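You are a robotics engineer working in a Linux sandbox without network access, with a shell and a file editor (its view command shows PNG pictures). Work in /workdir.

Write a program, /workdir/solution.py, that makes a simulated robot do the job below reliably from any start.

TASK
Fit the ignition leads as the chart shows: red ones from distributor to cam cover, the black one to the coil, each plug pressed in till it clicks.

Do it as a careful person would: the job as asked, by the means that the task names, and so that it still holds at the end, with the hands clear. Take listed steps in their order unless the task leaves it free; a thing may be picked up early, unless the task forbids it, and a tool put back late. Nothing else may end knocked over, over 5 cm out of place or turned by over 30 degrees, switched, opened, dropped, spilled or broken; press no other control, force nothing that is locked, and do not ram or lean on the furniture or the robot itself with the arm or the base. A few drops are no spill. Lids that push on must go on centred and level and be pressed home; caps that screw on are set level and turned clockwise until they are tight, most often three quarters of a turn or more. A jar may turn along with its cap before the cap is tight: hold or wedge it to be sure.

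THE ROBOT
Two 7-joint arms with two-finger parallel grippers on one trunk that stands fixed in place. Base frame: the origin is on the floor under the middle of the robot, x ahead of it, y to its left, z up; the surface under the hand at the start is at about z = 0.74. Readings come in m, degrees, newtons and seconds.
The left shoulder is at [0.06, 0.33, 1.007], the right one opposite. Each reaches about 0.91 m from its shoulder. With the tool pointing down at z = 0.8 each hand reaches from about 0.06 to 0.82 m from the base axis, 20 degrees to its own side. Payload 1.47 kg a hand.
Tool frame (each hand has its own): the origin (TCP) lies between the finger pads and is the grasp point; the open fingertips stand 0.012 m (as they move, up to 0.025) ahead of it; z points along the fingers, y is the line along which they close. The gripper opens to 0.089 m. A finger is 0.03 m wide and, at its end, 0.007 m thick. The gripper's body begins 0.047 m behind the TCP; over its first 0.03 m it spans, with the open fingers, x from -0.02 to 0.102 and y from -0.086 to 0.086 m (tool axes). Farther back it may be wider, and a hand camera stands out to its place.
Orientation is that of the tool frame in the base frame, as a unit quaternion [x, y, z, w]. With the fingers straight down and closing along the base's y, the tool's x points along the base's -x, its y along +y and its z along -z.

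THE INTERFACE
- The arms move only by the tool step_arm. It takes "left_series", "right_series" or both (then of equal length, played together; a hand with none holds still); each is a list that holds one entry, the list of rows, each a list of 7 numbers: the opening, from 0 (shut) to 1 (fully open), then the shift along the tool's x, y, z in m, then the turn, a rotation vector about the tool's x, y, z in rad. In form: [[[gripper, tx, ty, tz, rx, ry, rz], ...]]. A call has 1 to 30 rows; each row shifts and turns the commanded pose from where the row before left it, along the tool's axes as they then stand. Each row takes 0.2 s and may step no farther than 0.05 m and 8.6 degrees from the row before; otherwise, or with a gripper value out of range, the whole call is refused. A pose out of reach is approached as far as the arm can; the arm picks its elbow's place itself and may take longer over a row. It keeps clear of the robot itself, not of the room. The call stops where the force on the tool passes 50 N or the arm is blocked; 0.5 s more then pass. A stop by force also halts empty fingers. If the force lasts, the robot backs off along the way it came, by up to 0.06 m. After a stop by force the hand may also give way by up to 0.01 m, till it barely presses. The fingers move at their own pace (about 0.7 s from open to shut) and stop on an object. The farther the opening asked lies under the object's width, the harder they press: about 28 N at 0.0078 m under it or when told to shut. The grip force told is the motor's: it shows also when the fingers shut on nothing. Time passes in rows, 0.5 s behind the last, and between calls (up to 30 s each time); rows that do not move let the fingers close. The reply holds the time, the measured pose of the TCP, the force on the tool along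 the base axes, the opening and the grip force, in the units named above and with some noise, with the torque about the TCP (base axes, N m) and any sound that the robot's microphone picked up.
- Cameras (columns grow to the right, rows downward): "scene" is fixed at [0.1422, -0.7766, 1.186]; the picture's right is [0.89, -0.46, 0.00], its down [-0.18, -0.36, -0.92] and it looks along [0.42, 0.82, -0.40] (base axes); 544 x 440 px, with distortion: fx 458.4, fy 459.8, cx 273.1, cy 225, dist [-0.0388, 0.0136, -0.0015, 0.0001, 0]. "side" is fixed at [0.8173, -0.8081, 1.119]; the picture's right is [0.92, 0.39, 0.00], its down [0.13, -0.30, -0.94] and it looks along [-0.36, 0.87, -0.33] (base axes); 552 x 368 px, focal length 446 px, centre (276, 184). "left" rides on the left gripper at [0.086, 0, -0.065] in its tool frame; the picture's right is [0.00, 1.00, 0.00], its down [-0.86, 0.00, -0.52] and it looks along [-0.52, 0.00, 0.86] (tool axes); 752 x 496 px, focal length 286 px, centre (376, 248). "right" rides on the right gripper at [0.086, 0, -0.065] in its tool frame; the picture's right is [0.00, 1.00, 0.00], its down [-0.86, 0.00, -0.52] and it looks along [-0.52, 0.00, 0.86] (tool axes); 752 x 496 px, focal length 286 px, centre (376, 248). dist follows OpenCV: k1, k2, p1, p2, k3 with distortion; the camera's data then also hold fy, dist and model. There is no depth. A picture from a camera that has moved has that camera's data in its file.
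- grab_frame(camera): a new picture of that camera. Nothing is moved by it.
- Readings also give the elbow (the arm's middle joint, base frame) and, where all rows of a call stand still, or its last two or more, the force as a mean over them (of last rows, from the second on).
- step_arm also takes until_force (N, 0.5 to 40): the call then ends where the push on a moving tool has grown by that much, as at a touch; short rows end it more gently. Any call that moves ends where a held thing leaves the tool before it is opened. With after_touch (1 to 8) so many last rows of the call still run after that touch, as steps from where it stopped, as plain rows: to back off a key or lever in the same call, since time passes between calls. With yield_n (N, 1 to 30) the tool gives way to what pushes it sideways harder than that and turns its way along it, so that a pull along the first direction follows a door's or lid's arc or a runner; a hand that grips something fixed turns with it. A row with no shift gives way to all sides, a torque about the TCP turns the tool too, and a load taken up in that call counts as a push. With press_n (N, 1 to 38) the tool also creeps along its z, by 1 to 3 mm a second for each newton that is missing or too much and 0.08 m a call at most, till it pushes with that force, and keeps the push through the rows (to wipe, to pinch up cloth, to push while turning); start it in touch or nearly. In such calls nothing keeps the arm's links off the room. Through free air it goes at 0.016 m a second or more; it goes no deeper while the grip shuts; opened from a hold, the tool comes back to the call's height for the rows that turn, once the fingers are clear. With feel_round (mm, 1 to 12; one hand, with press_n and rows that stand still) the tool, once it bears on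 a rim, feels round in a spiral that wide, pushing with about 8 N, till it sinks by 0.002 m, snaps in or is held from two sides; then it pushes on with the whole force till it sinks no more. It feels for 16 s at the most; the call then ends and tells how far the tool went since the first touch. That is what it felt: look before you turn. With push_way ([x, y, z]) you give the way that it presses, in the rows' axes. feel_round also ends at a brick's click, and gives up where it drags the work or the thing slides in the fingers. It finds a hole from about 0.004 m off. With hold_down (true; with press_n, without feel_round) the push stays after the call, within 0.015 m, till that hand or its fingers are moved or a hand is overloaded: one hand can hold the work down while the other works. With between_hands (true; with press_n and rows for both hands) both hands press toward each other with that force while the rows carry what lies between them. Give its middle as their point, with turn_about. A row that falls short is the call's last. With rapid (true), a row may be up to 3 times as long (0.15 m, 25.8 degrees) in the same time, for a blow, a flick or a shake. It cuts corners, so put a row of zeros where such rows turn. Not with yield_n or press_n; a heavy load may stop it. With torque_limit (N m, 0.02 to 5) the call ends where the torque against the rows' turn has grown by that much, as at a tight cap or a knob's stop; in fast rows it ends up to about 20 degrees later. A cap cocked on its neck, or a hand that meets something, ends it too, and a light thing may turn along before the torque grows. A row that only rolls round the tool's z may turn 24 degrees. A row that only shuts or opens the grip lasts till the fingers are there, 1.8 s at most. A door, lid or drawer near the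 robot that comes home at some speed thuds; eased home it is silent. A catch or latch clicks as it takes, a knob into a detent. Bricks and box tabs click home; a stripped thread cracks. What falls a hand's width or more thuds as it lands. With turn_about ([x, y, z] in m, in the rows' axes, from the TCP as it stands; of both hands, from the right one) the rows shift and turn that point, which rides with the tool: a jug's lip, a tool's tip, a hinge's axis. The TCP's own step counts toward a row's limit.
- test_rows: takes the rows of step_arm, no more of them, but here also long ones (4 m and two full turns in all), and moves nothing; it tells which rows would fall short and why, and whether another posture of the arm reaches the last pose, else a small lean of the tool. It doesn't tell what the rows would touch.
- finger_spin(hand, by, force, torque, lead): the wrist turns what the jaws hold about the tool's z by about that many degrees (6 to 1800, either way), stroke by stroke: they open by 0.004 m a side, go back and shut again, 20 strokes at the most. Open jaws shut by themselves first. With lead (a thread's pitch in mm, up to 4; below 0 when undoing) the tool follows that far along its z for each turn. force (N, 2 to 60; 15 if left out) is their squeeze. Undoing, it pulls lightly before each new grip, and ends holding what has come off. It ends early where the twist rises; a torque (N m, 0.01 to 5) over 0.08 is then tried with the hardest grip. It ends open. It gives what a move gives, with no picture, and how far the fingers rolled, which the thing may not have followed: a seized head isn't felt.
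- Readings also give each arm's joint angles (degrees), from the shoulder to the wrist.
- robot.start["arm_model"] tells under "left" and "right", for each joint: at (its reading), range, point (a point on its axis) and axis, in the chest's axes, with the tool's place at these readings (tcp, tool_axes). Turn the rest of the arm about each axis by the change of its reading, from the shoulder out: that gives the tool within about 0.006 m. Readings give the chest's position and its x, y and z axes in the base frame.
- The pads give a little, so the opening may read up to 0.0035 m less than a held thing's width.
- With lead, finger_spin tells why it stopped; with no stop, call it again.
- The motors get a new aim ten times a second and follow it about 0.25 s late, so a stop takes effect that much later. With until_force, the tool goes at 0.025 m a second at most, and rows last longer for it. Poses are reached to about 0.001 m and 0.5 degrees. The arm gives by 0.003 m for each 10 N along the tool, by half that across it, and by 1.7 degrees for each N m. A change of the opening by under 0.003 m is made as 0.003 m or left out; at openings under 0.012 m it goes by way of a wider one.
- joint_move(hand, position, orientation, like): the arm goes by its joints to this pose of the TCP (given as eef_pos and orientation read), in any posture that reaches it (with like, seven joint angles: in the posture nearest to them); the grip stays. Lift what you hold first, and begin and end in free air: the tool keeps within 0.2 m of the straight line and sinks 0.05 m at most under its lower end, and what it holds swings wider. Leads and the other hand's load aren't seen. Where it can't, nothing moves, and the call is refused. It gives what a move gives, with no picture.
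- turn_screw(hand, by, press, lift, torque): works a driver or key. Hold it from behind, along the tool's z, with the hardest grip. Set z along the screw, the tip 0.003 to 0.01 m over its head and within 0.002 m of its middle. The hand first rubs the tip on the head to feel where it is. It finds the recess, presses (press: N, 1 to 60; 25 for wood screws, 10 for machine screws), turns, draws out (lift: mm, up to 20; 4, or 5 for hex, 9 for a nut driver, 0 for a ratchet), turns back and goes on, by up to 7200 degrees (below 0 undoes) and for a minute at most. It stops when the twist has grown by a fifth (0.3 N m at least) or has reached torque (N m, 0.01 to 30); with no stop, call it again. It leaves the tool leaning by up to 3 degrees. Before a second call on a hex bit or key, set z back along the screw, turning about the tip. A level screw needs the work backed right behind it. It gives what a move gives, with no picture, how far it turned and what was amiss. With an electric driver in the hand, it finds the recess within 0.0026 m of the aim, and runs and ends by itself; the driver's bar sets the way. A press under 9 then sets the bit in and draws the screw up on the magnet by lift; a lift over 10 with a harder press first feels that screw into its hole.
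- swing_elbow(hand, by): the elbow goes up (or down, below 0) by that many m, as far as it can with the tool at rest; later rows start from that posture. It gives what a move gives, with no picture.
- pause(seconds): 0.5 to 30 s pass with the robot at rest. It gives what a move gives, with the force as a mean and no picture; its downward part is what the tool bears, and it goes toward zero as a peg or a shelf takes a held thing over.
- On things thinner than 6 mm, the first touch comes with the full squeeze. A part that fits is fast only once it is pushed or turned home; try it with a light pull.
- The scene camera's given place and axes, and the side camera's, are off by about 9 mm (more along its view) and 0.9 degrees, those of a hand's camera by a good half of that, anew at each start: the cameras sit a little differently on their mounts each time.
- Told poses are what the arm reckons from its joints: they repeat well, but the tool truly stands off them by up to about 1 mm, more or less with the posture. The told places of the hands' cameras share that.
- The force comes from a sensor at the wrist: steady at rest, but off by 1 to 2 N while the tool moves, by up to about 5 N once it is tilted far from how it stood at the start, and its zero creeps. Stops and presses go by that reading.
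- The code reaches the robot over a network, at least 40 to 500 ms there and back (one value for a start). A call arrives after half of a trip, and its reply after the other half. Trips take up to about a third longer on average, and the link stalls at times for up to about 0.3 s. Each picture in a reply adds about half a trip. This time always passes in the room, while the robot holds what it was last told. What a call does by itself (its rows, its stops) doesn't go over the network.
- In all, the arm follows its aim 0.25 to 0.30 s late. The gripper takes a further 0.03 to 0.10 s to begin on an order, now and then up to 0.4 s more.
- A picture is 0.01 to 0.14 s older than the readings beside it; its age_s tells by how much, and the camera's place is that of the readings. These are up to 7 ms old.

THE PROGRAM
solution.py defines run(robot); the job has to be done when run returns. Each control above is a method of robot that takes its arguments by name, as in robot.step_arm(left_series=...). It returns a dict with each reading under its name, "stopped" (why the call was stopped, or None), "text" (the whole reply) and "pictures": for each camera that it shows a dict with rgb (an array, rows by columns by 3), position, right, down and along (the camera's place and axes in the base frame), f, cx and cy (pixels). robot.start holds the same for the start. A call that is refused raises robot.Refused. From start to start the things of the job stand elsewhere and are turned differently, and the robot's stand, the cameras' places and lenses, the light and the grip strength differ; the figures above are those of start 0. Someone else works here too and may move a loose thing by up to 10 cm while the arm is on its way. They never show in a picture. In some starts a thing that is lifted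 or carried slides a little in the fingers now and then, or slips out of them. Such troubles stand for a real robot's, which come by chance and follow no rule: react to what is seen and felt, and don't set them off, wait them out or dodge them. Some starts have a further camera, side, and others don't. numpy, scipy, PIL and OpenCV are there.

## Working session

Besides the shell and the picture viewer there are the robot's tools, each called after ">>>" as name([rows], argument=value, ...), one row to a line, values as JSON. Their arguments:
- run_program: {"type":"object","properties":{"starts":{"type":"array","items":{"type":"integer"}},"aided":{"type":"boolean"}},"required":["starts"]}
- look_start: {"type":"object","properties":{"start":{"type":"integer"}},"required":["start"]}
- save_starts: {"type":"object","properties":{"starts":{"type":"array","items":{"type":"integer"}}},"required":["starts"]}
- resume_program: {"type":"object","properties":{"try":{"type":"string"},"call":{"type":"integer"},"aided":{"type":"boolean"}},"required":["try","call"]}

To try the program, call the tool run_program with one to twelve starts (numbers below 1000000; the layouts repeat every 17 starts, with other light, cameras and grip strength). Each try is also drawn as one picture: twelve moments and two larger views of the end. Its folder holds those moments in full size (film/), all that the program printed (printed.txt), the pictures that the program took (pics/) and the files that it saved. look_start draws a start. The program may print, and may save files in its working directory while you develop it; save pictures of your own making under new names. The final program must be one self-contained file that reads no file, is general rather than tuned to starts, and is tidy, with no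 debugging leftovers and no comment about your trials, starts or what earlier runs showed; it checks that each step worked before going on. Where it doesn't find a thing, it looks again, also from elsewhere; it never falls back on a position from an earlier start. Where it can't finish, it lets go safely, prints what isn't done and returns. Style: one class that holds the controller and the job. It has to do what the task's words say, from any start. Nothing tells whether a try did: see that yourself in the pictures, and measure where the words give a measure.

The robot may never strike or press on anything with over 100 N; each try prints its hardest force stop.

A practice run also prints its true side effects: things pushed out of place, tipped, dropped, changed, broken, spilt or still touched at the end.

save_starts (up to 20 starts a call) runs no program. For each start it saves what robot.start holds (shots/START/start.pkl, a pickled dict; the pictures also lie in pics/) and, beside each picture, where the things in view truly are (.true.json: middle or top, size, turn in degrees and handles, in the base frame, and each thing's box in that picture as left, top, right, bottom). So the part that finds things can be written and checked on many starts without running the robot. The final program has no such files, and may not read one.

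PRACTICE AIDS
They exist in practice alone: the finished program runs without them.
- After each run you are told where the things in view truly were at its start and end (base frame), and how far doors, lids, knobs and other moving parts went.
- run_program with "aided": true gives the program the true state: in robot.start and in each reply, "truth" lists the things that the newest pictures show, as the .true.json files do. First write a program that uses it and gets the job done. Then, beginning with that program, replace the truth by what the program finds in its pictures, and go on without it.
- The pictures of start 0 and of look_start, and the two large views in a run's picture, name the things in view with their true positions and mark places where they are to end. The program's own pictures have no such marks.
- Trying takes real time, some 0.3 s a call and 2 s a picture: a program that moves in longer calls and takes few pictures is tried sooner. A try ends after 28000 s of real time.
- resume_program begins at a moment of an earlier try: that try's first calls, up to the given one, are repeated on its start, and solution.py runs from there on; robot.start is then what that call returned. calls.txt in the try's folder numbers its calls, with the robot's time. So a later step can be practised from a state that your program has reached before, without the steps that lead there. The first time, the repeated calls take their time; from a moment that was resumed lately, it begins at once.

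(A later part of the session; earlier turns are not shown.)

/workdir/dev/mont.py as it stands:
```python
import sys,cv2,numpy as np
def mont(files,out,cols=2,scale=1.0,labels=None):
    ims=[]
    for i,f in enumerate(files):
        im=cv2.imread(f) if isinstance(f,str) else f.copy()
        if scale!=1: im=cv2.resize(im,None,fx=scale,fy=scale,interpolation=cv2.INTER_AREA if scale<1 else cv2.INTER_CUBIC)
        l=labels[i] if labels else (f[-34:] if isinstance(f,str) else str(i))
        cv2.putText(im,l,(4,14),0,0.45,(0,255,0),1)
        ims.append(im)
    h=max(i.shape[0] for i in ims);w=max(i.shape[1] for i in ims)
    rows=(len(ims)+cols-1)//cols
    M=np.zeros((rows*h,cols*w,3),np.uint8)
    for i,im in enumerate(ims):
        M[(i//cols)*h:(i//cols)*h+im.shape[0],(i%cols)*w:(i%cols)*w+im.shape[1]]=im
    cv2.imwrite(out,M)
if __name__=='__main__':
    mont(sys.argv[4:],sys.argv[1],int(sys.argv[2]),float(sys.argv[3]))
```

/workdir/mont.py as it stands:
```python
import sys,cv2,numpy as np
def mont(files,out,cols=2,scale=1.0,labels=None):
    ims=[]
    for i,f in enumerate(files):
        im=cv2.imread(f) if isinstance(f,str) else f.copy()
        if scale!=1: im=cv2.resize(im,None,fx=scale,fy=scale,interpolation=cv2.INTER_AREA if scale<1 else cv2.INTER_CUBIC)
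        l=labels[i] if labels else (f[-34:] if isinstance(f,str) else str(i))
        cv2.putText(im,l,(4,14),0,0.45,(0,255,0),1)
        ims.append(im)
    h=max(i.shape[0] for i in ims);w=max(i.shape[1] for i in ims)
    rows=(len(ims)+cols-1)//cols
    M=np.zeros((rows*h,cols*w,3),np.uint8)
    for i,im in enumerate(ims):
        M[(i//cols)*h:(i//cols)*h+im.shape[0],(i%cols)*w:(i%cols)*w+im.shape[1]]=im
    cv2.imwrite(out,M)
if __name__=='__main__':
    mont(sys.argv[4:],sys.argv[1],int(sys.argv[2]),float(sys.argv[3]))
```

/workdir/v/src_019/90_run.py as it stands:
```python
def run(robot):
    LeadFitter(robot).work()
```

>>> run_program(starts=[1020,1021,1022,1023,1024,1025,1026,1027,1028,1029,1030,1031])

```text
start 1020: the program ran to its end; ended at 1169 s after 833 calls; force stops 0; side effects: none; picture: runs/020_start1020/film.png
truly, at the start (base frame, m): red ignition lead middle [0.649, -0.081, 0.755]; red plug middle [0.743, 0.207, 0.749], turned 164.0 degrees; red plug middle [0.575, -0.374, 0.748], turned -12.0 degrees; red ignition lead middle [0.547, 0.122, 0.744]; red plug middle [0.521, 0.423, 0.748], turned -2.0 degrees; red plug middle [0.572, -0.181, 0.748], turned 2.0 degrees; red ignition lead middle [0.532, 0.038, 0.744]; red plug middle [0.501, 0.339, 0.748], turned -141.0 degrees; red plug middle [0.562, -0.264, 0.748], turned -2.0 degrees; red ignition lead middle [0.634, 0.026, 0.744]; red plug middle [0.642, 0.329, 0.748], turned 175.0 degrees; red plug middle [0.632, -0.277, 0.748], turned 0.0 degrees; black ignition lead middle [0.705, -0.1, 0.744]; black plug middle [0.688, 0.072, 0.748], turned -174.0 degrees; black plug middle [0.724, -0.272, 0.748], turned 4.0 degrees
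truly, at the end (base frame, m): red ignition lead middle [0.426, 0.024, 1.003]; red plug middle [0.428, 0.13, 0.851], turned -163.0 degrees; red plug middle [0.442, -0.084, 0.851], turned -16.0 degrees; red ignition lead middle [0.407, 0.043, 0.988]; red plug middle [0.428, 0.21, 0.851], turned -165.0 degrees; red plug middle [0.398, -0.127, 0.851], turned -15.0 degrees; red ignition lead middle [0.43, -0.041, 1.004]; red plug middle [0.428, 0.05, 0.851], turned -164.0 degrees; red plug middle [0.441, -0.127, 0.851], turned -21.0 degrees; red ignition lead middle [0.407, 0.103, 0.981]; red plug middle [0.428, 0.29, 0.851], turned -163.0 degrees; red plug middle [0.398, -0.083, 0.851], turned -22.0 degrees; black ignition lead middle [0.421, -0.175, 0.939]; black plug middle [0.42, -0.105, 0.851], turned 75.0 degrees; black plug middle [0.42, -0.245, 0.851], turned 91.0 degrees
All five leads are fitted.

start 1021: the program ran to its end; ended at 1064 s after 860 calls; force stops 0; side effects: none; picture: runs/020_start1021/film.png
truly, at the start (base frame, m): red ignition lead middle [0.471, -0.025, 0.748]; red plug middle [0.469, 0.276, 0.748], turned 1.0 degrees; red plug middle [0.483, -0.328, 0.748], turned -175.0 degrees; red ignition lead middle [0.472, 0.099, 0.748]; red plug middle [0.528, 0.395, 0.748], turned 166.0 degrees; red plug middle [0.436, -0.202, 0.748], turned -10.0 degrees; red ignition lead middle [0.547, -0.045, 0.744]; red plug middle [0.562, 0.258, 0.748], turned -158.0 degrees; red plug middle [0.531, -0.348, 0.748], turned -10.0 degrees; red ignition lead middle [0.654, 0.031, 0.745]; red plug middle [0.653, 0.334, 0.748], turned 0.0 degrees; red plug middle [0.644, -0.272, 0.748], turned 176.0 degrees; black ignition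 lead middle [0.616, -0.05, 0.744]; black plug middle [0.628, 0.123, 0.748], turned -166.0 degrees; black plug middle [0.605, -0.223, 0.748], turned -159.0 degrees
truly, at the end (base frame, m): red ignition lead middle [0.375, -0.036, 1.006]; red plug middle [0.377, 0.05, 0.851], turned -164.0 degrees; red plug middle [0.391, -0.127, 0.851], turned -20.0 degrees; red ignition lead middle [0.37, 0.027, 1.002]; red plug middle [0.378, 0.13, 0.851], turned -164.0 degrees; red plug middle [0.391, -0.083, 0.851], turned -20.0 degrees; red ignition lead middle [0.352, 0.041, 0.988]; red plug middle [0.378, 0.21, 0.851], turned -164.0 degrees; red plug middle [0.348, -0.127, 0.851], turned -21.0 degrees; red ignition lead middle [0.353, 0.103, 0.981]; red plug middle [0.378, 0.29, 0.851], turned -163.0 degrees; red plug middle [0.348, -0.083, 0.851], turned -18.0 degrees; black ignition lead middle [0.365, -0.175, 0.941]; black plug middle [0.37, -0.105, 0.851], turned -151.0 degrees; black plug middle [0.37, -0.245, 0.851], turned -42.0 degrees; ignition chart middle [0.747, -0.017, 0.904], turned -94.0 degrees
All five leads are fitted.

start 1022: the program ran to its end; ended at 1192 s after 862 calls; force stops 0; side effects: none; picture: runs/020_start1022/film.png
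truly, at the start (base frame, m): red ignition lead middle [0.634, -0.002, 0.749]; red plug middle [0.78, 0.258, 0.753], turned -104.0 degrees; red plug middle [0.575, -0.29, 0.748], turned -174.0 degrees; red ignition lead middle [0.55, 0.134, 0.744]; red plug middle [0.555, 0.436, 0.748], turned -173.0 degrees; red plug middle [0.521, -0.167, 0.748], turned 177.0 degrees; red ignition lead middle [0.738, -0.084, 0.749]; red plug middle [0.735, 0.215, 0.749], turned 6.0 degrees; red plug middle [0.809, -0.375, 0.749], turned -142.0 degrees; red ignition lead middle [0.694, 0.142, 0.744]; red plug middle [0.711, 0.442, 0.748], turned -174.0 degrees; red plug middle [0.663, -0.157, 0.748], turned -179.0 degrees; black ignition lead middle [0.76, -0.033, 0.745]; black plug middle [0.725, 0.136, 0.748], turned -168.0 degrees; black plug middle [0.799, -0.202, 0.748], turned 10.0 degrees
truly, at the end (base frame, m): red ignition lead middle [0.481, 0.016, 1.006]; red plug middle [0.478, 0.1, 0.851], turned -164.0 degrees; red plug middle [0.492, -0.077, 0.851], turned -14.0 degrees; red ignition lead middle [0.458, 0.092, 0.988]; red plug middle [0.478, 0.26, 0.851], turned -167.0 degrees; red plug middle [0.448, -0.077, 0.851], turned -15.0 degrees; red ignition lead middle [0.457, 0.153, 0.981]; red plug middle [0.478, 0.34, 0.851], turned -150.0 degrees; red plug middle [0.448, -0.033, 0.851], turned -18.0 degrees; red ignition lead middle [0.475, 0.068, 1.003]; red plug middle [0.478, 0.18, 0.851], turned -165.0 degrees; red plug middle [0.492, -0.033, 0.851], turned -17.0 degrees; black ignition lead middle [0.466, -0.125, 0.941]; black plug middle [0.47, -0.055, 0.851], turned -152.0 degrees; black plug middle [0.47, -0.195, 0.851], turned -44.0 degrees; ignition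 chart middle [0.899, 0.104, 0.904], turned -78.0 degrees
All five leads are fitted.

start 1023: the program ran to its end; ended at 971 s after 812 calls; force stops 0; side effects: none; picture: runs/020_start1023/film.png
truly, at the start (base frame, m): red ignition lead middle [0.517, -0.016, 0.747]; red plug middle [0.63, 0.254, 0.759], turned 38.0 degrees; red plug middle [0.517, -0.311, 0.748], turned -166.0 degrees; red ignition lead middle [0.641, -0.048, 0.748]; red plug middle [0.657, 0.254, 0.749], turned -14.0 degrees; red plug middle [0.602, -0.348, 0.748], turned 173.0 degrees; red ignition lead middle [0.529, 0.109, 0.744]; red plug middle [0.536, 0.411, 0.748], turned -7.0 degrees; red plug middle [0.501, -0.191, 0.748], turned -13.0 degrees; red ignition lead middle [0.636, -0.012, 0.744]; red plug middle [0.631, 0.29, 0.748], turned 176.0 degrees; red plug middle [0.67, -0.313, 0.748], turned 7.0 degrees; black ignition lead middle [0.684, -0.013, 0.744]; black plug middle [0.679, 0.16, 0.748], turned -19.0 degrees; black plug middle [0.708, -0.184, 0.748], turned -158.0 degrees
truly, at the end (base frame, m): red ignition lead middle [0.436, -0.033, 1.006]; red plug middle [0.428, 0.05, 0.851], turned -165.0 degrees; red plug middle [0.442, -0.127, 0.851], turned -17.0 degrees; red ignition lead middle [0.416, 0.041, 0.989]; red plug middle [0.428, 0.21, 0.851], turned 13.0 degrees; red plug middle [0.398, -0.127, 0.851], turned 167.0 degrees; red ignition lead middle [0.43, 0.018, 1.002]; red plug middle [0.428, 0.13, 0.851], turned -164.0 degrees; red plug middle [0.442, -0.083, 0.851], turned -19.0 degrees; red ignition lead middle [0.408, 0.103, 0.981]; red plug middle [0.428, 0.29, 0.851], turned -165.0 degrees; red plug middle [0.398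, -0.083, 0.851], turned -19.0 degrees; black ignition lead middle [0.416, -0.175, 0.941]; black plug middle [0.42, -0.105, 0.851], turned -149.0 degrees; black plug middle [0.42, -0.245, 0.851], turned -46.0 degrees; ignition chart middle [0.803, -0.039, 0.904], turned -85.0 degrees
All five leads are fitted.

start 1024: the program ran to its end; ended at 1006 s after 862 calls; force stops 0; side effects: none; picture: runs/020_start1024/film.png
truly, at the start (base frame, m): red ignition lead middle [0.512, 0.058, 0.744]; red plug middle [0.503, 0.361, 0.748], turned -2.0 degrees; red plug middle [0.521, -0.245, 0.748], turned -1.0 degrees; red ignition lead middle [0.556, 0.089, 0.744]; red plug middle [0.538, 0.391, 0.748], turned -4.0 degrees; red plug middle [0.572, -0.214, 0.748], turned 0.0 degrees; red ignition lead middle [0.633, -0.027, 0.746]; red plug middle [0.752, 0.247, 0.748], turned 155.0 degrees; red plug middle [0.575, -0.323, 0.748], turned -8.0 degrees; red ignition lead middle [0.676, 0.051, 0.744]; red plug middle [0.639, 0.35, 0.748], turned -167.0 degrees; red plug middle [0.702, -0.25, 0.748], turned -173.0 degrees; black ignition lead middle [0.735, -0.108, 0.748]; black plug middle [0.695, 0.06, 0.748], turned -167.0 degrees; black plug middle [0.792, -0.271, 0.748], turned 20.0 degrees; ignition chart middle [0.824, 0.011, 0.904], turned -100.0 degrees
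truly, at the end (base frame, m): red ignition lead middle [0.43, -0.034, 1.006]; red plug middle [0.428, 0.05, 0.851], turned -165.0 degrees; red plug middle [0.441, -0.127, 0.851], turned -13.0 degrees; red ignition lead middle [0.407, 0.043, 0.988]; red plug middle [0.428, 0.21, 0.851], turned -163.0 degrees; red plug middle [0.398, -0.127, 0.851], turned -16.0 degrees; red ignition lead middle [0.424, 0.02, 1.002]; red plug middle [0.428, 0.13, 0.851], turned -164.0 degrees; red plug middle [0.442, -0.083, 0.851], turned -29.0 degrees; red ignition lead middle [0.406, 0.103, 0.981]; red plug middle [0.428, 0.29, 0.851], turned -164.0 degrees; red plug middle [0.398, -0.083, 0.851], turned -20.0 degrees; black ignition lead middle [0.415, -0.175, 0.941]; black plug middle [0.42, -0.105, 0.851], turned -151.0 degrees; black plug middle [0.42, -0.245, 0.851], turned -32.0 degrees; ignition chart middle [0.824, 0.011, 0.904], turned -100.0 degrees
All five leads are fitted.

start 1025: the program ran to its end; ended at 1191 s after 922 calls; force stops 0; side effects: none; picture: runs/020_start1025/film.png
truly, at the start (base frame, m): red ignition lead middle [0.563, 0.075, 0.744]; red plug middle [0.556, 0.378, 0.748], turned -2.0 degrees; red plug middle [0.57, -0.228, 0.748], turned -1.0 degrees; red ignition lead middle [0.657, -0.069, 0.748]; red plug middle [0.698, 0.229, 0.748], turned 171.0 degrees; red plug middle [0.61, -0.368, 0.748], turned 175.0 degrees; red ignition lead middle [0.671, -0.036, 0.744]; red plug middle [0.628, 0.263, 0.748], turned 0.0 degrees; red plug middle [0.727, -0.334, 0.748], turned 6.0 degrees; red ignition lead middle [0.686, 0.115, 0.747]; red plug middle [0.684, 0.414, 0.748], turned 11.0 degrees; red plug middle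 [0.656, -0.185, 0.748], turned -175.0 degrees; black ignition lead middle [0.739, -0.072, 0.744]; black plug middle [0.714, 0.099, 0.748], turned -146.0 degrees; black plug middle [0.765, -0.243, 0.748], turned -156.0 degrees
truly, at the end (base frame, m): red ignition lead middle [0.487, -0.032, 1.006]; red plug middle [0.477, 0.05, 0.851], turned -168.0 degrees; red plug middle [0.492, -0.127, 0.851], turned -13.0 degrees; red ignition lead middle [0.482, 0.027, 1.002]; red plug middle [0.478, 0.131, 0.851], turned -168.0 degrees; red plug middle [0.492, -0.083, 0.851], turned -13.0 degrees; red ignition lead middle [0.458, 0.102, 0.98]; red plug middle [0.478, 0.29, 0.851], turned -164.0 degrees; red plug middle [0.448, -0.083, 0.851], turned -18.0 degrees; red ignition lead middle [0.458, 0.04, 0.989]; red plug middle [0.478, 0.21, 0.851], turned -162.0 degrees; red plug middle [0.448, -0.127, 0.851], turned -26.0 degrees; black ignition lead middle [0.466, -0.174, 0.941]; black plug middle [0.47, -0.105, 0.851], turned -148.0 degrees; black plug middle [0.47, -0.245, 0.851], turned -47.0 degrees; ignition chart middle [0.857, 0.102, 0.904], turned -84.0 degrees
All five leads are fitted.

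start 1026: the program ran to its end; ended at 1262 s after 951 calls; force stops 0; side effects: none; picture: runs/020_start1026/film.png
truly, at the start (base frame, m): red ignition lead middle [0.54, -0.087, 0.746]; red plug middle [0.561, 0.213, 0.748], turned -177.0 degrees; red plug middle [0.486, -0.384, 0.748], turned -14.0 degrees; red ignition lead middle [0.555, 0.016, 0.749]; red plug middle [0.549, 0.317, 0.748], turned -6.0 degrees; red plug middle [0.546, -0.285, 0.748], turned -6.0 degrees; red ignition lead middle [0.571, 0.134, 0.751]; red plug middle [0.591, 0.435, 0.748], turned -5.0 degrees; red plug middle [0.585, -0.166, 0.749], turned -166.0 degrees; red ignition lead middle [0.783, -0.042, 0.745]; red plug middle [0.814, 0.259, 0.748], turned -7.0 degrees; red plug middle [0.753, -0.344, 0.748], turned 175.0 degrees; black ignition lead middle [0.722, -0.09, 0.744]; black plug middle [0.753, 0.08, 0.748], turned 180.0 degrees; black plug middle [0.691, -0.261, 0.748], turned -165.0 degrees
truly, at the end (base frame, m): red ignition lead middle [0.479, -0.032, 1.006]; red plug middle [0.478, 0.05, 0.851], turned -165.0 degrees; red plug middle [0.491, -0.127, 0.851], turned -9.0 degrees; red ignition lead middle [0.473, 0.025, 1.002]; red plug middle [0.478, 0.13, 0.851], turned -165.0 degrees; red plug middle [0.492, -0.083, 0.851], turned -16.0 degrees; red ignition lead middle [0.459, 0.046, 0.989]; red plug middle [0.478, 0.21, 0.851], turned 16.0 degrees; red plug middle [0.448, -0.126, 0.851], turned 169.0 degrees; red ignition lead middle [0.455, 0.103, 0.981]; red plug middle [0.478, 0.29, 0.851], turned -162.0 degrees; red plug middle [0.448, -0.083, 0.851], turned -22.0 degrees; black ignition lead middle [0.465, -0.174,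 0.941]; black plug middle [0.47, -0.105, 0.851], turned -153.0 degrees; black plug middle [0.47, -0.245, 0.851], turned -41.0 degrees
All five leads are fitted.

start 1027: the program ran to its end; ended at 1100 s after 806 calls; force stops 0; side effects: none; picture: runs/020_start1027/film.png
truly, at the start (base frame, m): red ignition lead middle [0.554, -0.046, 0.744]; red plug middle [0.517, 0.254, 0.748], turned 5.0 degrees; red plug middle [0.583, -0.348, 0.748], turned -173.0 degrees; red ignition lead middle [0.494, 0.115, 0.744]; red plug middle [0.491, 0.418, 0.748], turned -7.0 degrees; red plug middle [0.496, -0.188, 0.748], turned -3.0 degrees; red ignition lead middle [0.6, 0.031, 0.744]; red plug middle [0.59, 0.333, 0.748], turned -179.0 degrees; red plug middle [0.652, -0.265, 0.748], turned -161.0 degrees; red ignition lead middle [0.551, 0.057, 0.746]; red plug middle [0.549, 0.36, 0.748], turned -180.0 degrees; red plug middle [0.545, -0.247, 0.748], turned -3.0 degrees; black ignition lead middle [0.683, -0.063, 0.744]; black plug middle [0.676, 0.109, 0.748], turned -167.0 degrees; black plug middle [0.691, -0.236, 0.748], turned -152.0 degrees; ignition chart middle [0.786, 0.037, 0.904], turned -90.0 degrees
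truly, at the end (base frame, m): red ignition lead middle [0.425, 0.025, 1.003]; red plug middle [0.428, 0.13, 0.851], turned -166.0 degrees; red plug middle [0.442, -0.083, 0.851], turned -3.0 degrees; red ignition lead middle [0.406, 0.043, 0.988]; red plug middle [0.428, 0.21, 0.851], turned -162.0 degrees; red plug middle [0.398, -0.127, 0.851], turned -19.0 degrees; red ignition lead middle [0.405, 0.104, 0.98]; red plug middle [0.428, 0.29, 0.851], turned -166.0 degrees; red plug middle [0.398, -0.083, 0.851], turned -16.0 degrees; red ignition lead middle [0.429, -0.043, 1.005]; red plug middle [0.428, 0.05, 0.851], turned -163.0 degrees; red plug middle [0.441, -0.127, 0.851], turned -17.0 degrees; black ignition lead middle [0.415, -0.173, 0.941]; black plug middle [0.42, -0.105, 0.851], turned -154.0 degrees; black plug middle [0.42, -0.245, 0.851], turned -42.0 degrees; ignition chart middle [0.786, 0.037, 0.904], turned -90.0 degrees
All five leads are fitted.

start 1028: the program ran to its end; ended at 1055 s after 896 calls; force stops 0; side effects: none; picture: runs/020_start1028/film.png
truly, at the start (base frame, m): red ignition lead middle [0.432, -0.013, 0.744]; red plug middle [0.447, 0.289, 0.748], turned -6.0 degrees; red plug middle [0.416, -0.316, 0.748], turned -5.0 degrees; red ignition lead middle [0.472, 0.102, 0.744]; red plug middle [0.48, 0.405, 0.748], turned -8.0 degrees; red plug middle [0.462, -0.201, 0.748], turned -5.0 degrees; red ignition lead middle [0.507, -0.009, 0.744]; red plug middle [0.488, 0.293, 0.748], turned -152.0 degrees; red plug middle [0.524, -0.312, 0.748], turned -4.0 degrees; red ignition lead middle [0.602, -0.045, 0.746]; red plug middle [0.597, 0.256, 0.748], turned -172.0 degrees; red plug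 middle [0.59, -0.348, 0.748], turned 0.0 degrees; black ignition lead middle [0.591, -0.053, 0.744]; black plug middle [0.545, 0.113, 0.748], turned -135.0 degrees; black plug middle [0.64, -0.22, 0.748], turned -134.0 degrees; ignition chart middle [0.778, -0.082, 0.904], turned -106.0 degrees
truly, at the end (base frame, m): red ignition lead middle [0.332, -0.034, 1.006]; red plug middle [0.328, 0.05, 0.851], turned -164.0 degrees; red plug middle [0.342, -0.127, 0.851], turned -15.0 degrees; red ignition lead middle [0.326, 0.025, 1.002]; red plug middle [0.328, 0.13, 0.851], turned -166.0 degrees; red plug middle [0.342, -0.083, 0.851], turned -14.0 degrees; red ignition lead middle [0.304, 0.041, 0.988]; red plug middle [0.328, 0.21, 0.851], turned -166.0 degrees; red plug middle [0.298, -0.127, 0.851], turned -16.0 degrees; red ignition lead middle [0.303, 0.103, 0.981]; red plug middle [0.328, 0.29, 0.851], turned -164.0 degrees; red plug middle [0.298, -0.083, 0.851], turned -17.0 degrees; black ignition lead middle [0.316, -0.174, 0.941]; black plug middle [0.32, -0.105, 0.851], turned -146.0 degrees; black plug middle [0.32, -0.245, 0.851], turned -50.0 degrees
All five leads are fitted.

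start 1029: the program ran to its end; ended at 972 s after 804 calls; force stops 0; side effects: none; picture: runs/020_start1029/film.png
truly, at the start (base frame, m): red ignition lead middle [0.558, -0.031, 0.744]; red plug middle [0.545, 0.269, 0.748], turned -168.0 degrees; red plug middle [0.524, -0.331, 0.748], turned 167.0 degrees; red ignition lead middle [0.603, 0.166, 0.744]; red plug middle [0.588, 0.468, 0.748], turned -4.0 degrees; red plug middle [0.616, -0.137, 0.748], turned -1.0 degrees; red ignition lead middle [0.711, -0.021, 0.744]; red plug middle [0.746, 0.28, 0.748], turned -163.0 degrees; red plug middle [0.676, -0.322, 0.748], turned -14.0 degrees; red ignition lead middle [0.667, 0.151, 0.744]; red plug middle [0.662, 0.454, 0.748], turned -169.0 degrees; red plug middle [0.671, -0.152, 0.748], turned -136.0 degrees; black ignition lead middle [0.746, -0.098, 0.744]; black plug middle [0.761, 0.074, 0.748], turned -175.0 degrees; black plug middle [0.733, -0.271, 0.748], turned -159.0 degrees
truly, at the end (base frame, m): red ignition lead middle [0.483, 0.016, 1.006]; red plug middle [0.478, 0.1, 0.851], turned -163.0 degrees; red plug middle [0.491, -0.077, 0.851], turned -15.0 degrees; red ignition lead middle [0.478, 0.072, 1.002]; red plug middle [0.478, 0.18, 0.851], turned -163.0 degrees; red plug middle [0.492, -0.033, 0.851], turned -20.0 degrees; red ignition lead middle [0.458, 0.091, 0.988]; red plug middle [0.478, 0.26, 0.851], turned -167.0 degrees; red plug middle [0.448, -0.076, 0.851], turned -16.0 degrees; red ignition lead middle [0.458, 0.153, 0.981]; red plug middle [0.478, 0.34, 0.851], turned -165.0 degrees; red plug middle [0.448, -0.033, 0.851], turned -17.0 degrees; black ignition lead middle [0.465, -0.124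, 0.941]; black plug middle [0.47, -0.055, 0.851], turned -150.0 degrees; black plug middle [0.47, -0.195, 0.851], turned -44.0 degrees
All five leads are fitted.

start 1030: the program ran to its end; ended at 979 s after 819 calls; force stops 0; side effects: none; picture: runs/020_start1030/film.png
truly, at the start (base frame, m): red ignition lead middle [0.398, 0.098, 0.744]; red plug middle [0.404, 0.401, 0.748], turned -5.0 degrees; red plug middle [0.392, -0.205, 0.748], turned -4.0 degrees; red ignition lead middle [0.469, 0.065, 0.744]; red plug middle [0.468, 0.368, 0.748], turned -6.0 degrees; red plug middle [0.469, -0.238, 0.748], turned -3.0 degrees; red ignition lead middle [0.547, 0.038, 0.744]; red plug middle [0.565, 0.341, 0.748], turned -178.0 degrees; red plug middle [0.527, -0.264, 0.748], turned -11.0 degrees; red ignition lead middle [0.611, 0.061, 0.744]; red plug middle [0.606, 0.363, 0.748], turned -1.0 degrees; red plug middle [0.609, -0.242, 0.748], turned -179.0 degrees; black ignition lead middle [0.579, -0.043, 0.744]; black plug middle [0.571, 0.13, 0.748], turned -172.0 degrees; black plug middle [0.571, -0.215, 0.748], turned -23.0 degrees
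truly, at the end (base frame, m): red ignition lead middle [0.325, 0.127, 1.004]; red plug middle [0.342, 0.017, 0.851], turned -13.0 degrees; red ignition lead middle [0.331, 0.064, 1.004]; red plug middle [0.328, 0.15, 0.851], turned -166.0 degrees; red plug middle [0.341, -0.027, 0.851], turned -13.0 degrees; red ignition lead middle [0.305, 0.141, 0.988]; red plug middle [0.328, 0.31, 0.851], turned -164.0 degrees; red plug middle [0.298, -0.027, 0.851], turned -17.0 degrees; red ignition lead middle [0.304, 0.203, 0.981]; red plug middle [0.328, 0.39, 0.851], turned -163.0 degrees; red plug middle [0.298, 0.017, 0.851], turned -20.0 degrees; black ignition lead middle [0.317, -0.074, 0.941]; black plug middle [0.32, -0.005, 0.851], turned -149.0 degrees; black plug middle [0.32, -0.145, 0.851], turned -46.0 degrees
All five leads are fitted.

start 1031: the program ran to its end; ended at 1301 s after 894 calls; force stops 0; side effects: none; picture: runs/020_start1031/film.png
truly, at the start (base frame, m): red ignition lead middle [0.516, 0.024, 0.747]; red plug middle [0.527, 0.324, 0.761], turned 134.0 degrees; red plug middle [0.476, -0.275, 0.748], turned -10.0 degrees; red ignition lead middle [0.53, 0.142, 0.748]; red plug middle [0.501, 0.442, 0.749], turned -167.0 degrees; red plug middle [0.56, -0.159, 0.748], turned 8.0 degrees; red ignition lead middle [0.602, -0.036, 0.745]; red plug middle [0.693, 0.25, 0.75], turned -120.0 degrees; red plug middle [0.553, -0.334, 0.748], turned -13.0 degrees; red ignition lead middle [0.661, 0.108, 0.744]; red plug middle [0.679, 0.41, 0.748], turned -7.0 degrees; red plug middle [0.626, -0.193, 0.748], turned -9.0 degrees; black ignition lead middle [0.675, -0.117, 0.744]; black plug middle [0.718, 0.051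, 0.748], turned -163.0 degrees; black plug middle [0.632, -0.285, 0.748], turned -174.0 degrees
truly, at the end (base frame, m): red ignition lead middle [0.407, 0.044, 0.988]; red plug middle [0.428, 0.21, 0.851], turned -167.0 degrees; red plug middle [0.398, -0.127, 0.851], turned -8.0 degrees; red ignition lead middle [0.427, 0.023, 1.002]; red plug middle [0.428, 0.13, 0.851], turned -162.0 degrees; red plug middle [0.442, -0.083, 0.851], turned -24.0 degrees; red ignition lead middle [0.433, -0.041, 1.004]; red plug middle [0.428, 0.05, 0.851], turned -167.0 degrees; red plug middle [0.442, -0.127, 0.851], turned -17.0 degrees; red ignition lead middle [0.406, 0.103, 0.981]; red plug middle [0.428, 0.29, 0.851], turned -166.0 degrees; red plug middle [0.398, -0.083, 0.851], turned -18.0 degrees; black ignition lead middle [0.414, -0.174, 0.941]; black plug middle [0.42, -0.105, 0.851], turned -153.0 degrees; black plug middle [0.42, -0.244, 0.851], turned -46.0 degrees
All five leads are fitted.
```

```bash
cd /workdir; ls runs/020_start1020 runs/020_start1020/pics | head -20; head -c 1200 runs/020_start1020/calls.txt; echo; for d in runs/020_*; do echo $d $(grep -ci "leant" $d/calls.txt) $(grep -ci "blocked" $d/calls.txt) $(grep -ci "left the tool" $d/calls.txt) $(grep -ci "thud" $d/calls.txt) $(grep -ci "pop" $d/calls.txt) $(grep -ci "snap" $d/calls.txt) $(grep -ci "refus" $d/calls.txt); done
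```

```text
runs/020_start1020:
calls.txt
film
film.png
pics
printed.txt
solution.py

runs/020_start1020/pics:
000_left.json
000_left.png
000_right.json
000_right.png
000_scene.json
000_scene.png
000_side.json
000_side.png
002_left.json
002_left.png
005_right.json
1 3.8 s joint_move
2 4.0 s grab_frame
3 7.1 s joint_move
4 7.4 s grab_frame
5 10.9 s joint_move
6 11.2 s grab_frame
7 15.6 s joint_move
8 15.8 s grab_frame
9 18.8 s joint_move
10 19.0 s grab_frame
11 20.7 s joint_move
12 20.9 s grab_frame
13 26.1 s joint_move
14 27.9 s step_arm
15 30.9 s joint_move
16 31.1 s grab_frame
17 36.4 s joint_move
18 36.7 s grab_frame
19 39.5 s joint_move
20 39.7 s grab_frame
21 41.4 s joint_move
22 41.7 s grab_frame
23 46.7 s joint_move
24 47.8 s step_arm
25 48.0 s grab_frame
26 48.4 s grab_frame
27 50.4 s step_arm
28 50.6 s grab_frame
29 53.9 s step_arm
30 57.9 s joint_move
31 58.2 s grab_frame
32 59.7 s step_arm
33 60.9 s step_arm
34 61.9 s step_arm
35 62.9 s step_arm
36 65.4 s step_arm
37 66.4 s step_arm
38 67.8 s step_arm
39 68.1 s grab_frame
40 70.4 s step_arm
41 70.7 s grab_frame
42 72.9 s step_arm
43 73.2 s grab_frame
44 75.4 s step_arm
45 75.7 s grab_frame
46 77.9 s step_arm
47 78.1 s grab_frame
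48 81.1 s step_arm
49 81.3 s grab_frame
50 84.1 s step_arm
51 85.5 s step_arm
52 86.7 s step_arm
53 87.9 s step_arm
54 90.3 s joint_move
55 90.5 s grab_frame
56 92.9 s step_arm
57 94.3 s step_arm
58 96.8 s step_arm
59 97.8 s step_arm
60 99.0 s step_arm
61 
runs/020_start1020 0 0 0 0 0 0 0
runs/020_start1021 0 0 0 0 0 0 0
runs/020_start1022 0 0 0 0 0 0 0
runs/020_start1023 0 0 0 0 0 0 0
runs/020_start1024 0 0 0 0 0 0 0
runs/020_start1025 0 0 0 0 0 0 0
runs/020_start1026 0 0 0 0 0 0 0
runs/020_start1027 0 0 0 0 0 0 0
runs/020_start1028 0 0 0 0 0 0 0
runs/020_start1029 0 0 0 0 0 0 0
runs/020_start1030 0 0 0 0 0 0 0
runs/020_start1031 0 0 0 0 0 0 0
```

>>> look_start(start=1033)

```text
time: 0.0
left_eef_pos: [0.4255, 0.181, 1.0497]
left_orientation: [0.0, 1.0, 0.0, 0.0]
left_force: [0.0, 0.0, 0.0]
left_moment: [0.0, 0.0, 0.0]
left_opening: 0.0887
left_gripper_force: 0.0
left_joint angles: [61.1, -20.1, -33.0, 120.0, -11.1, 77.3, -147.8]
left_elbow: [0.056, 0.396, 1.297]
right_eef_pos: [0.3755, -0.1113, 1.1003]
right_orientation: [0.0, 1.0, 0.0, 0.0]
right_force: [0.0, 0.0, 0.0]
right_moment: [0.0, 0.0, 0.0]
right_opening: 0.0887
right_gripper_force: 0.0
right_joint angles: [55.7, -19.0, -17.1, 113.3, -5.5, 84.9, -140.0]
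right_elbow: [0.0461, -0.3778, 1.3]
chest position: [0.0001, -0.0, 1.0069]
chest axes: [[1.0, 0.0004, 0.0], [-0.0004, 1.0, 0.0], [0.0, 0.0, 1.0]]
pictures: runs/021_start1033/pics/000_scene.png, runs/021_start1033/pics/000_right.png, runs/021_start1033/pics/000_left.png, runs/021_start1033/pics/000_side.png
```

View /workdir/runs/021_start1033/pics/000_left.png

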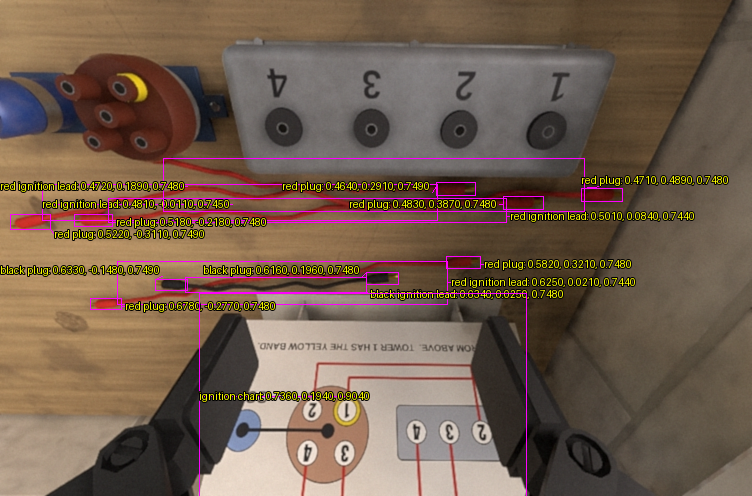

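View /workdir/runs/021_start1033/pics/000_scene.png

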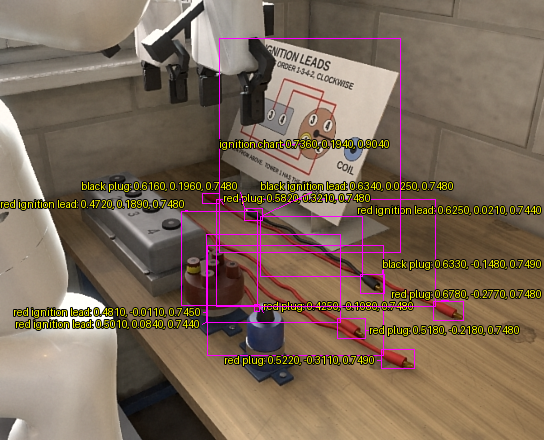

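```bash
cd /workdir; ls runs/020_start1020/pics/*.png | head -12; python3 - <<'E'
import cv2,glob,numpy as np
fs=sorted(glob.glob('/workdir/runs/020_start1022/pics/*_left.png'))[1:6]+sorted(glob.glob('/workdir/runs/020_start1022/pics/*_right.png'))[1:2]
import subprocess; subprocess.run(['python3','mont.py','v/chk.png','3','0.8']+fs)
E
```

```text
runs/020_start1020/pics/000_left.png
runs/020_start1020/pics/000_right.png
runs/020_start1020/pics/000_scene.png
runs/020_start1020/pics/000_side.png
runs/020_start1020/pics/002_left.png
runs/020_start1020/pics/005_right.png
runs/020_start1020/pics/007_left.png
runs/020_start1020/pics/010_left.png
runs/020_start1020/pics/012_left.png
runs/020_start1020/pics/015_left.png
runs/020_start1020/pics/020_right.png
runs/020_start1020/pics/024_right.png
```

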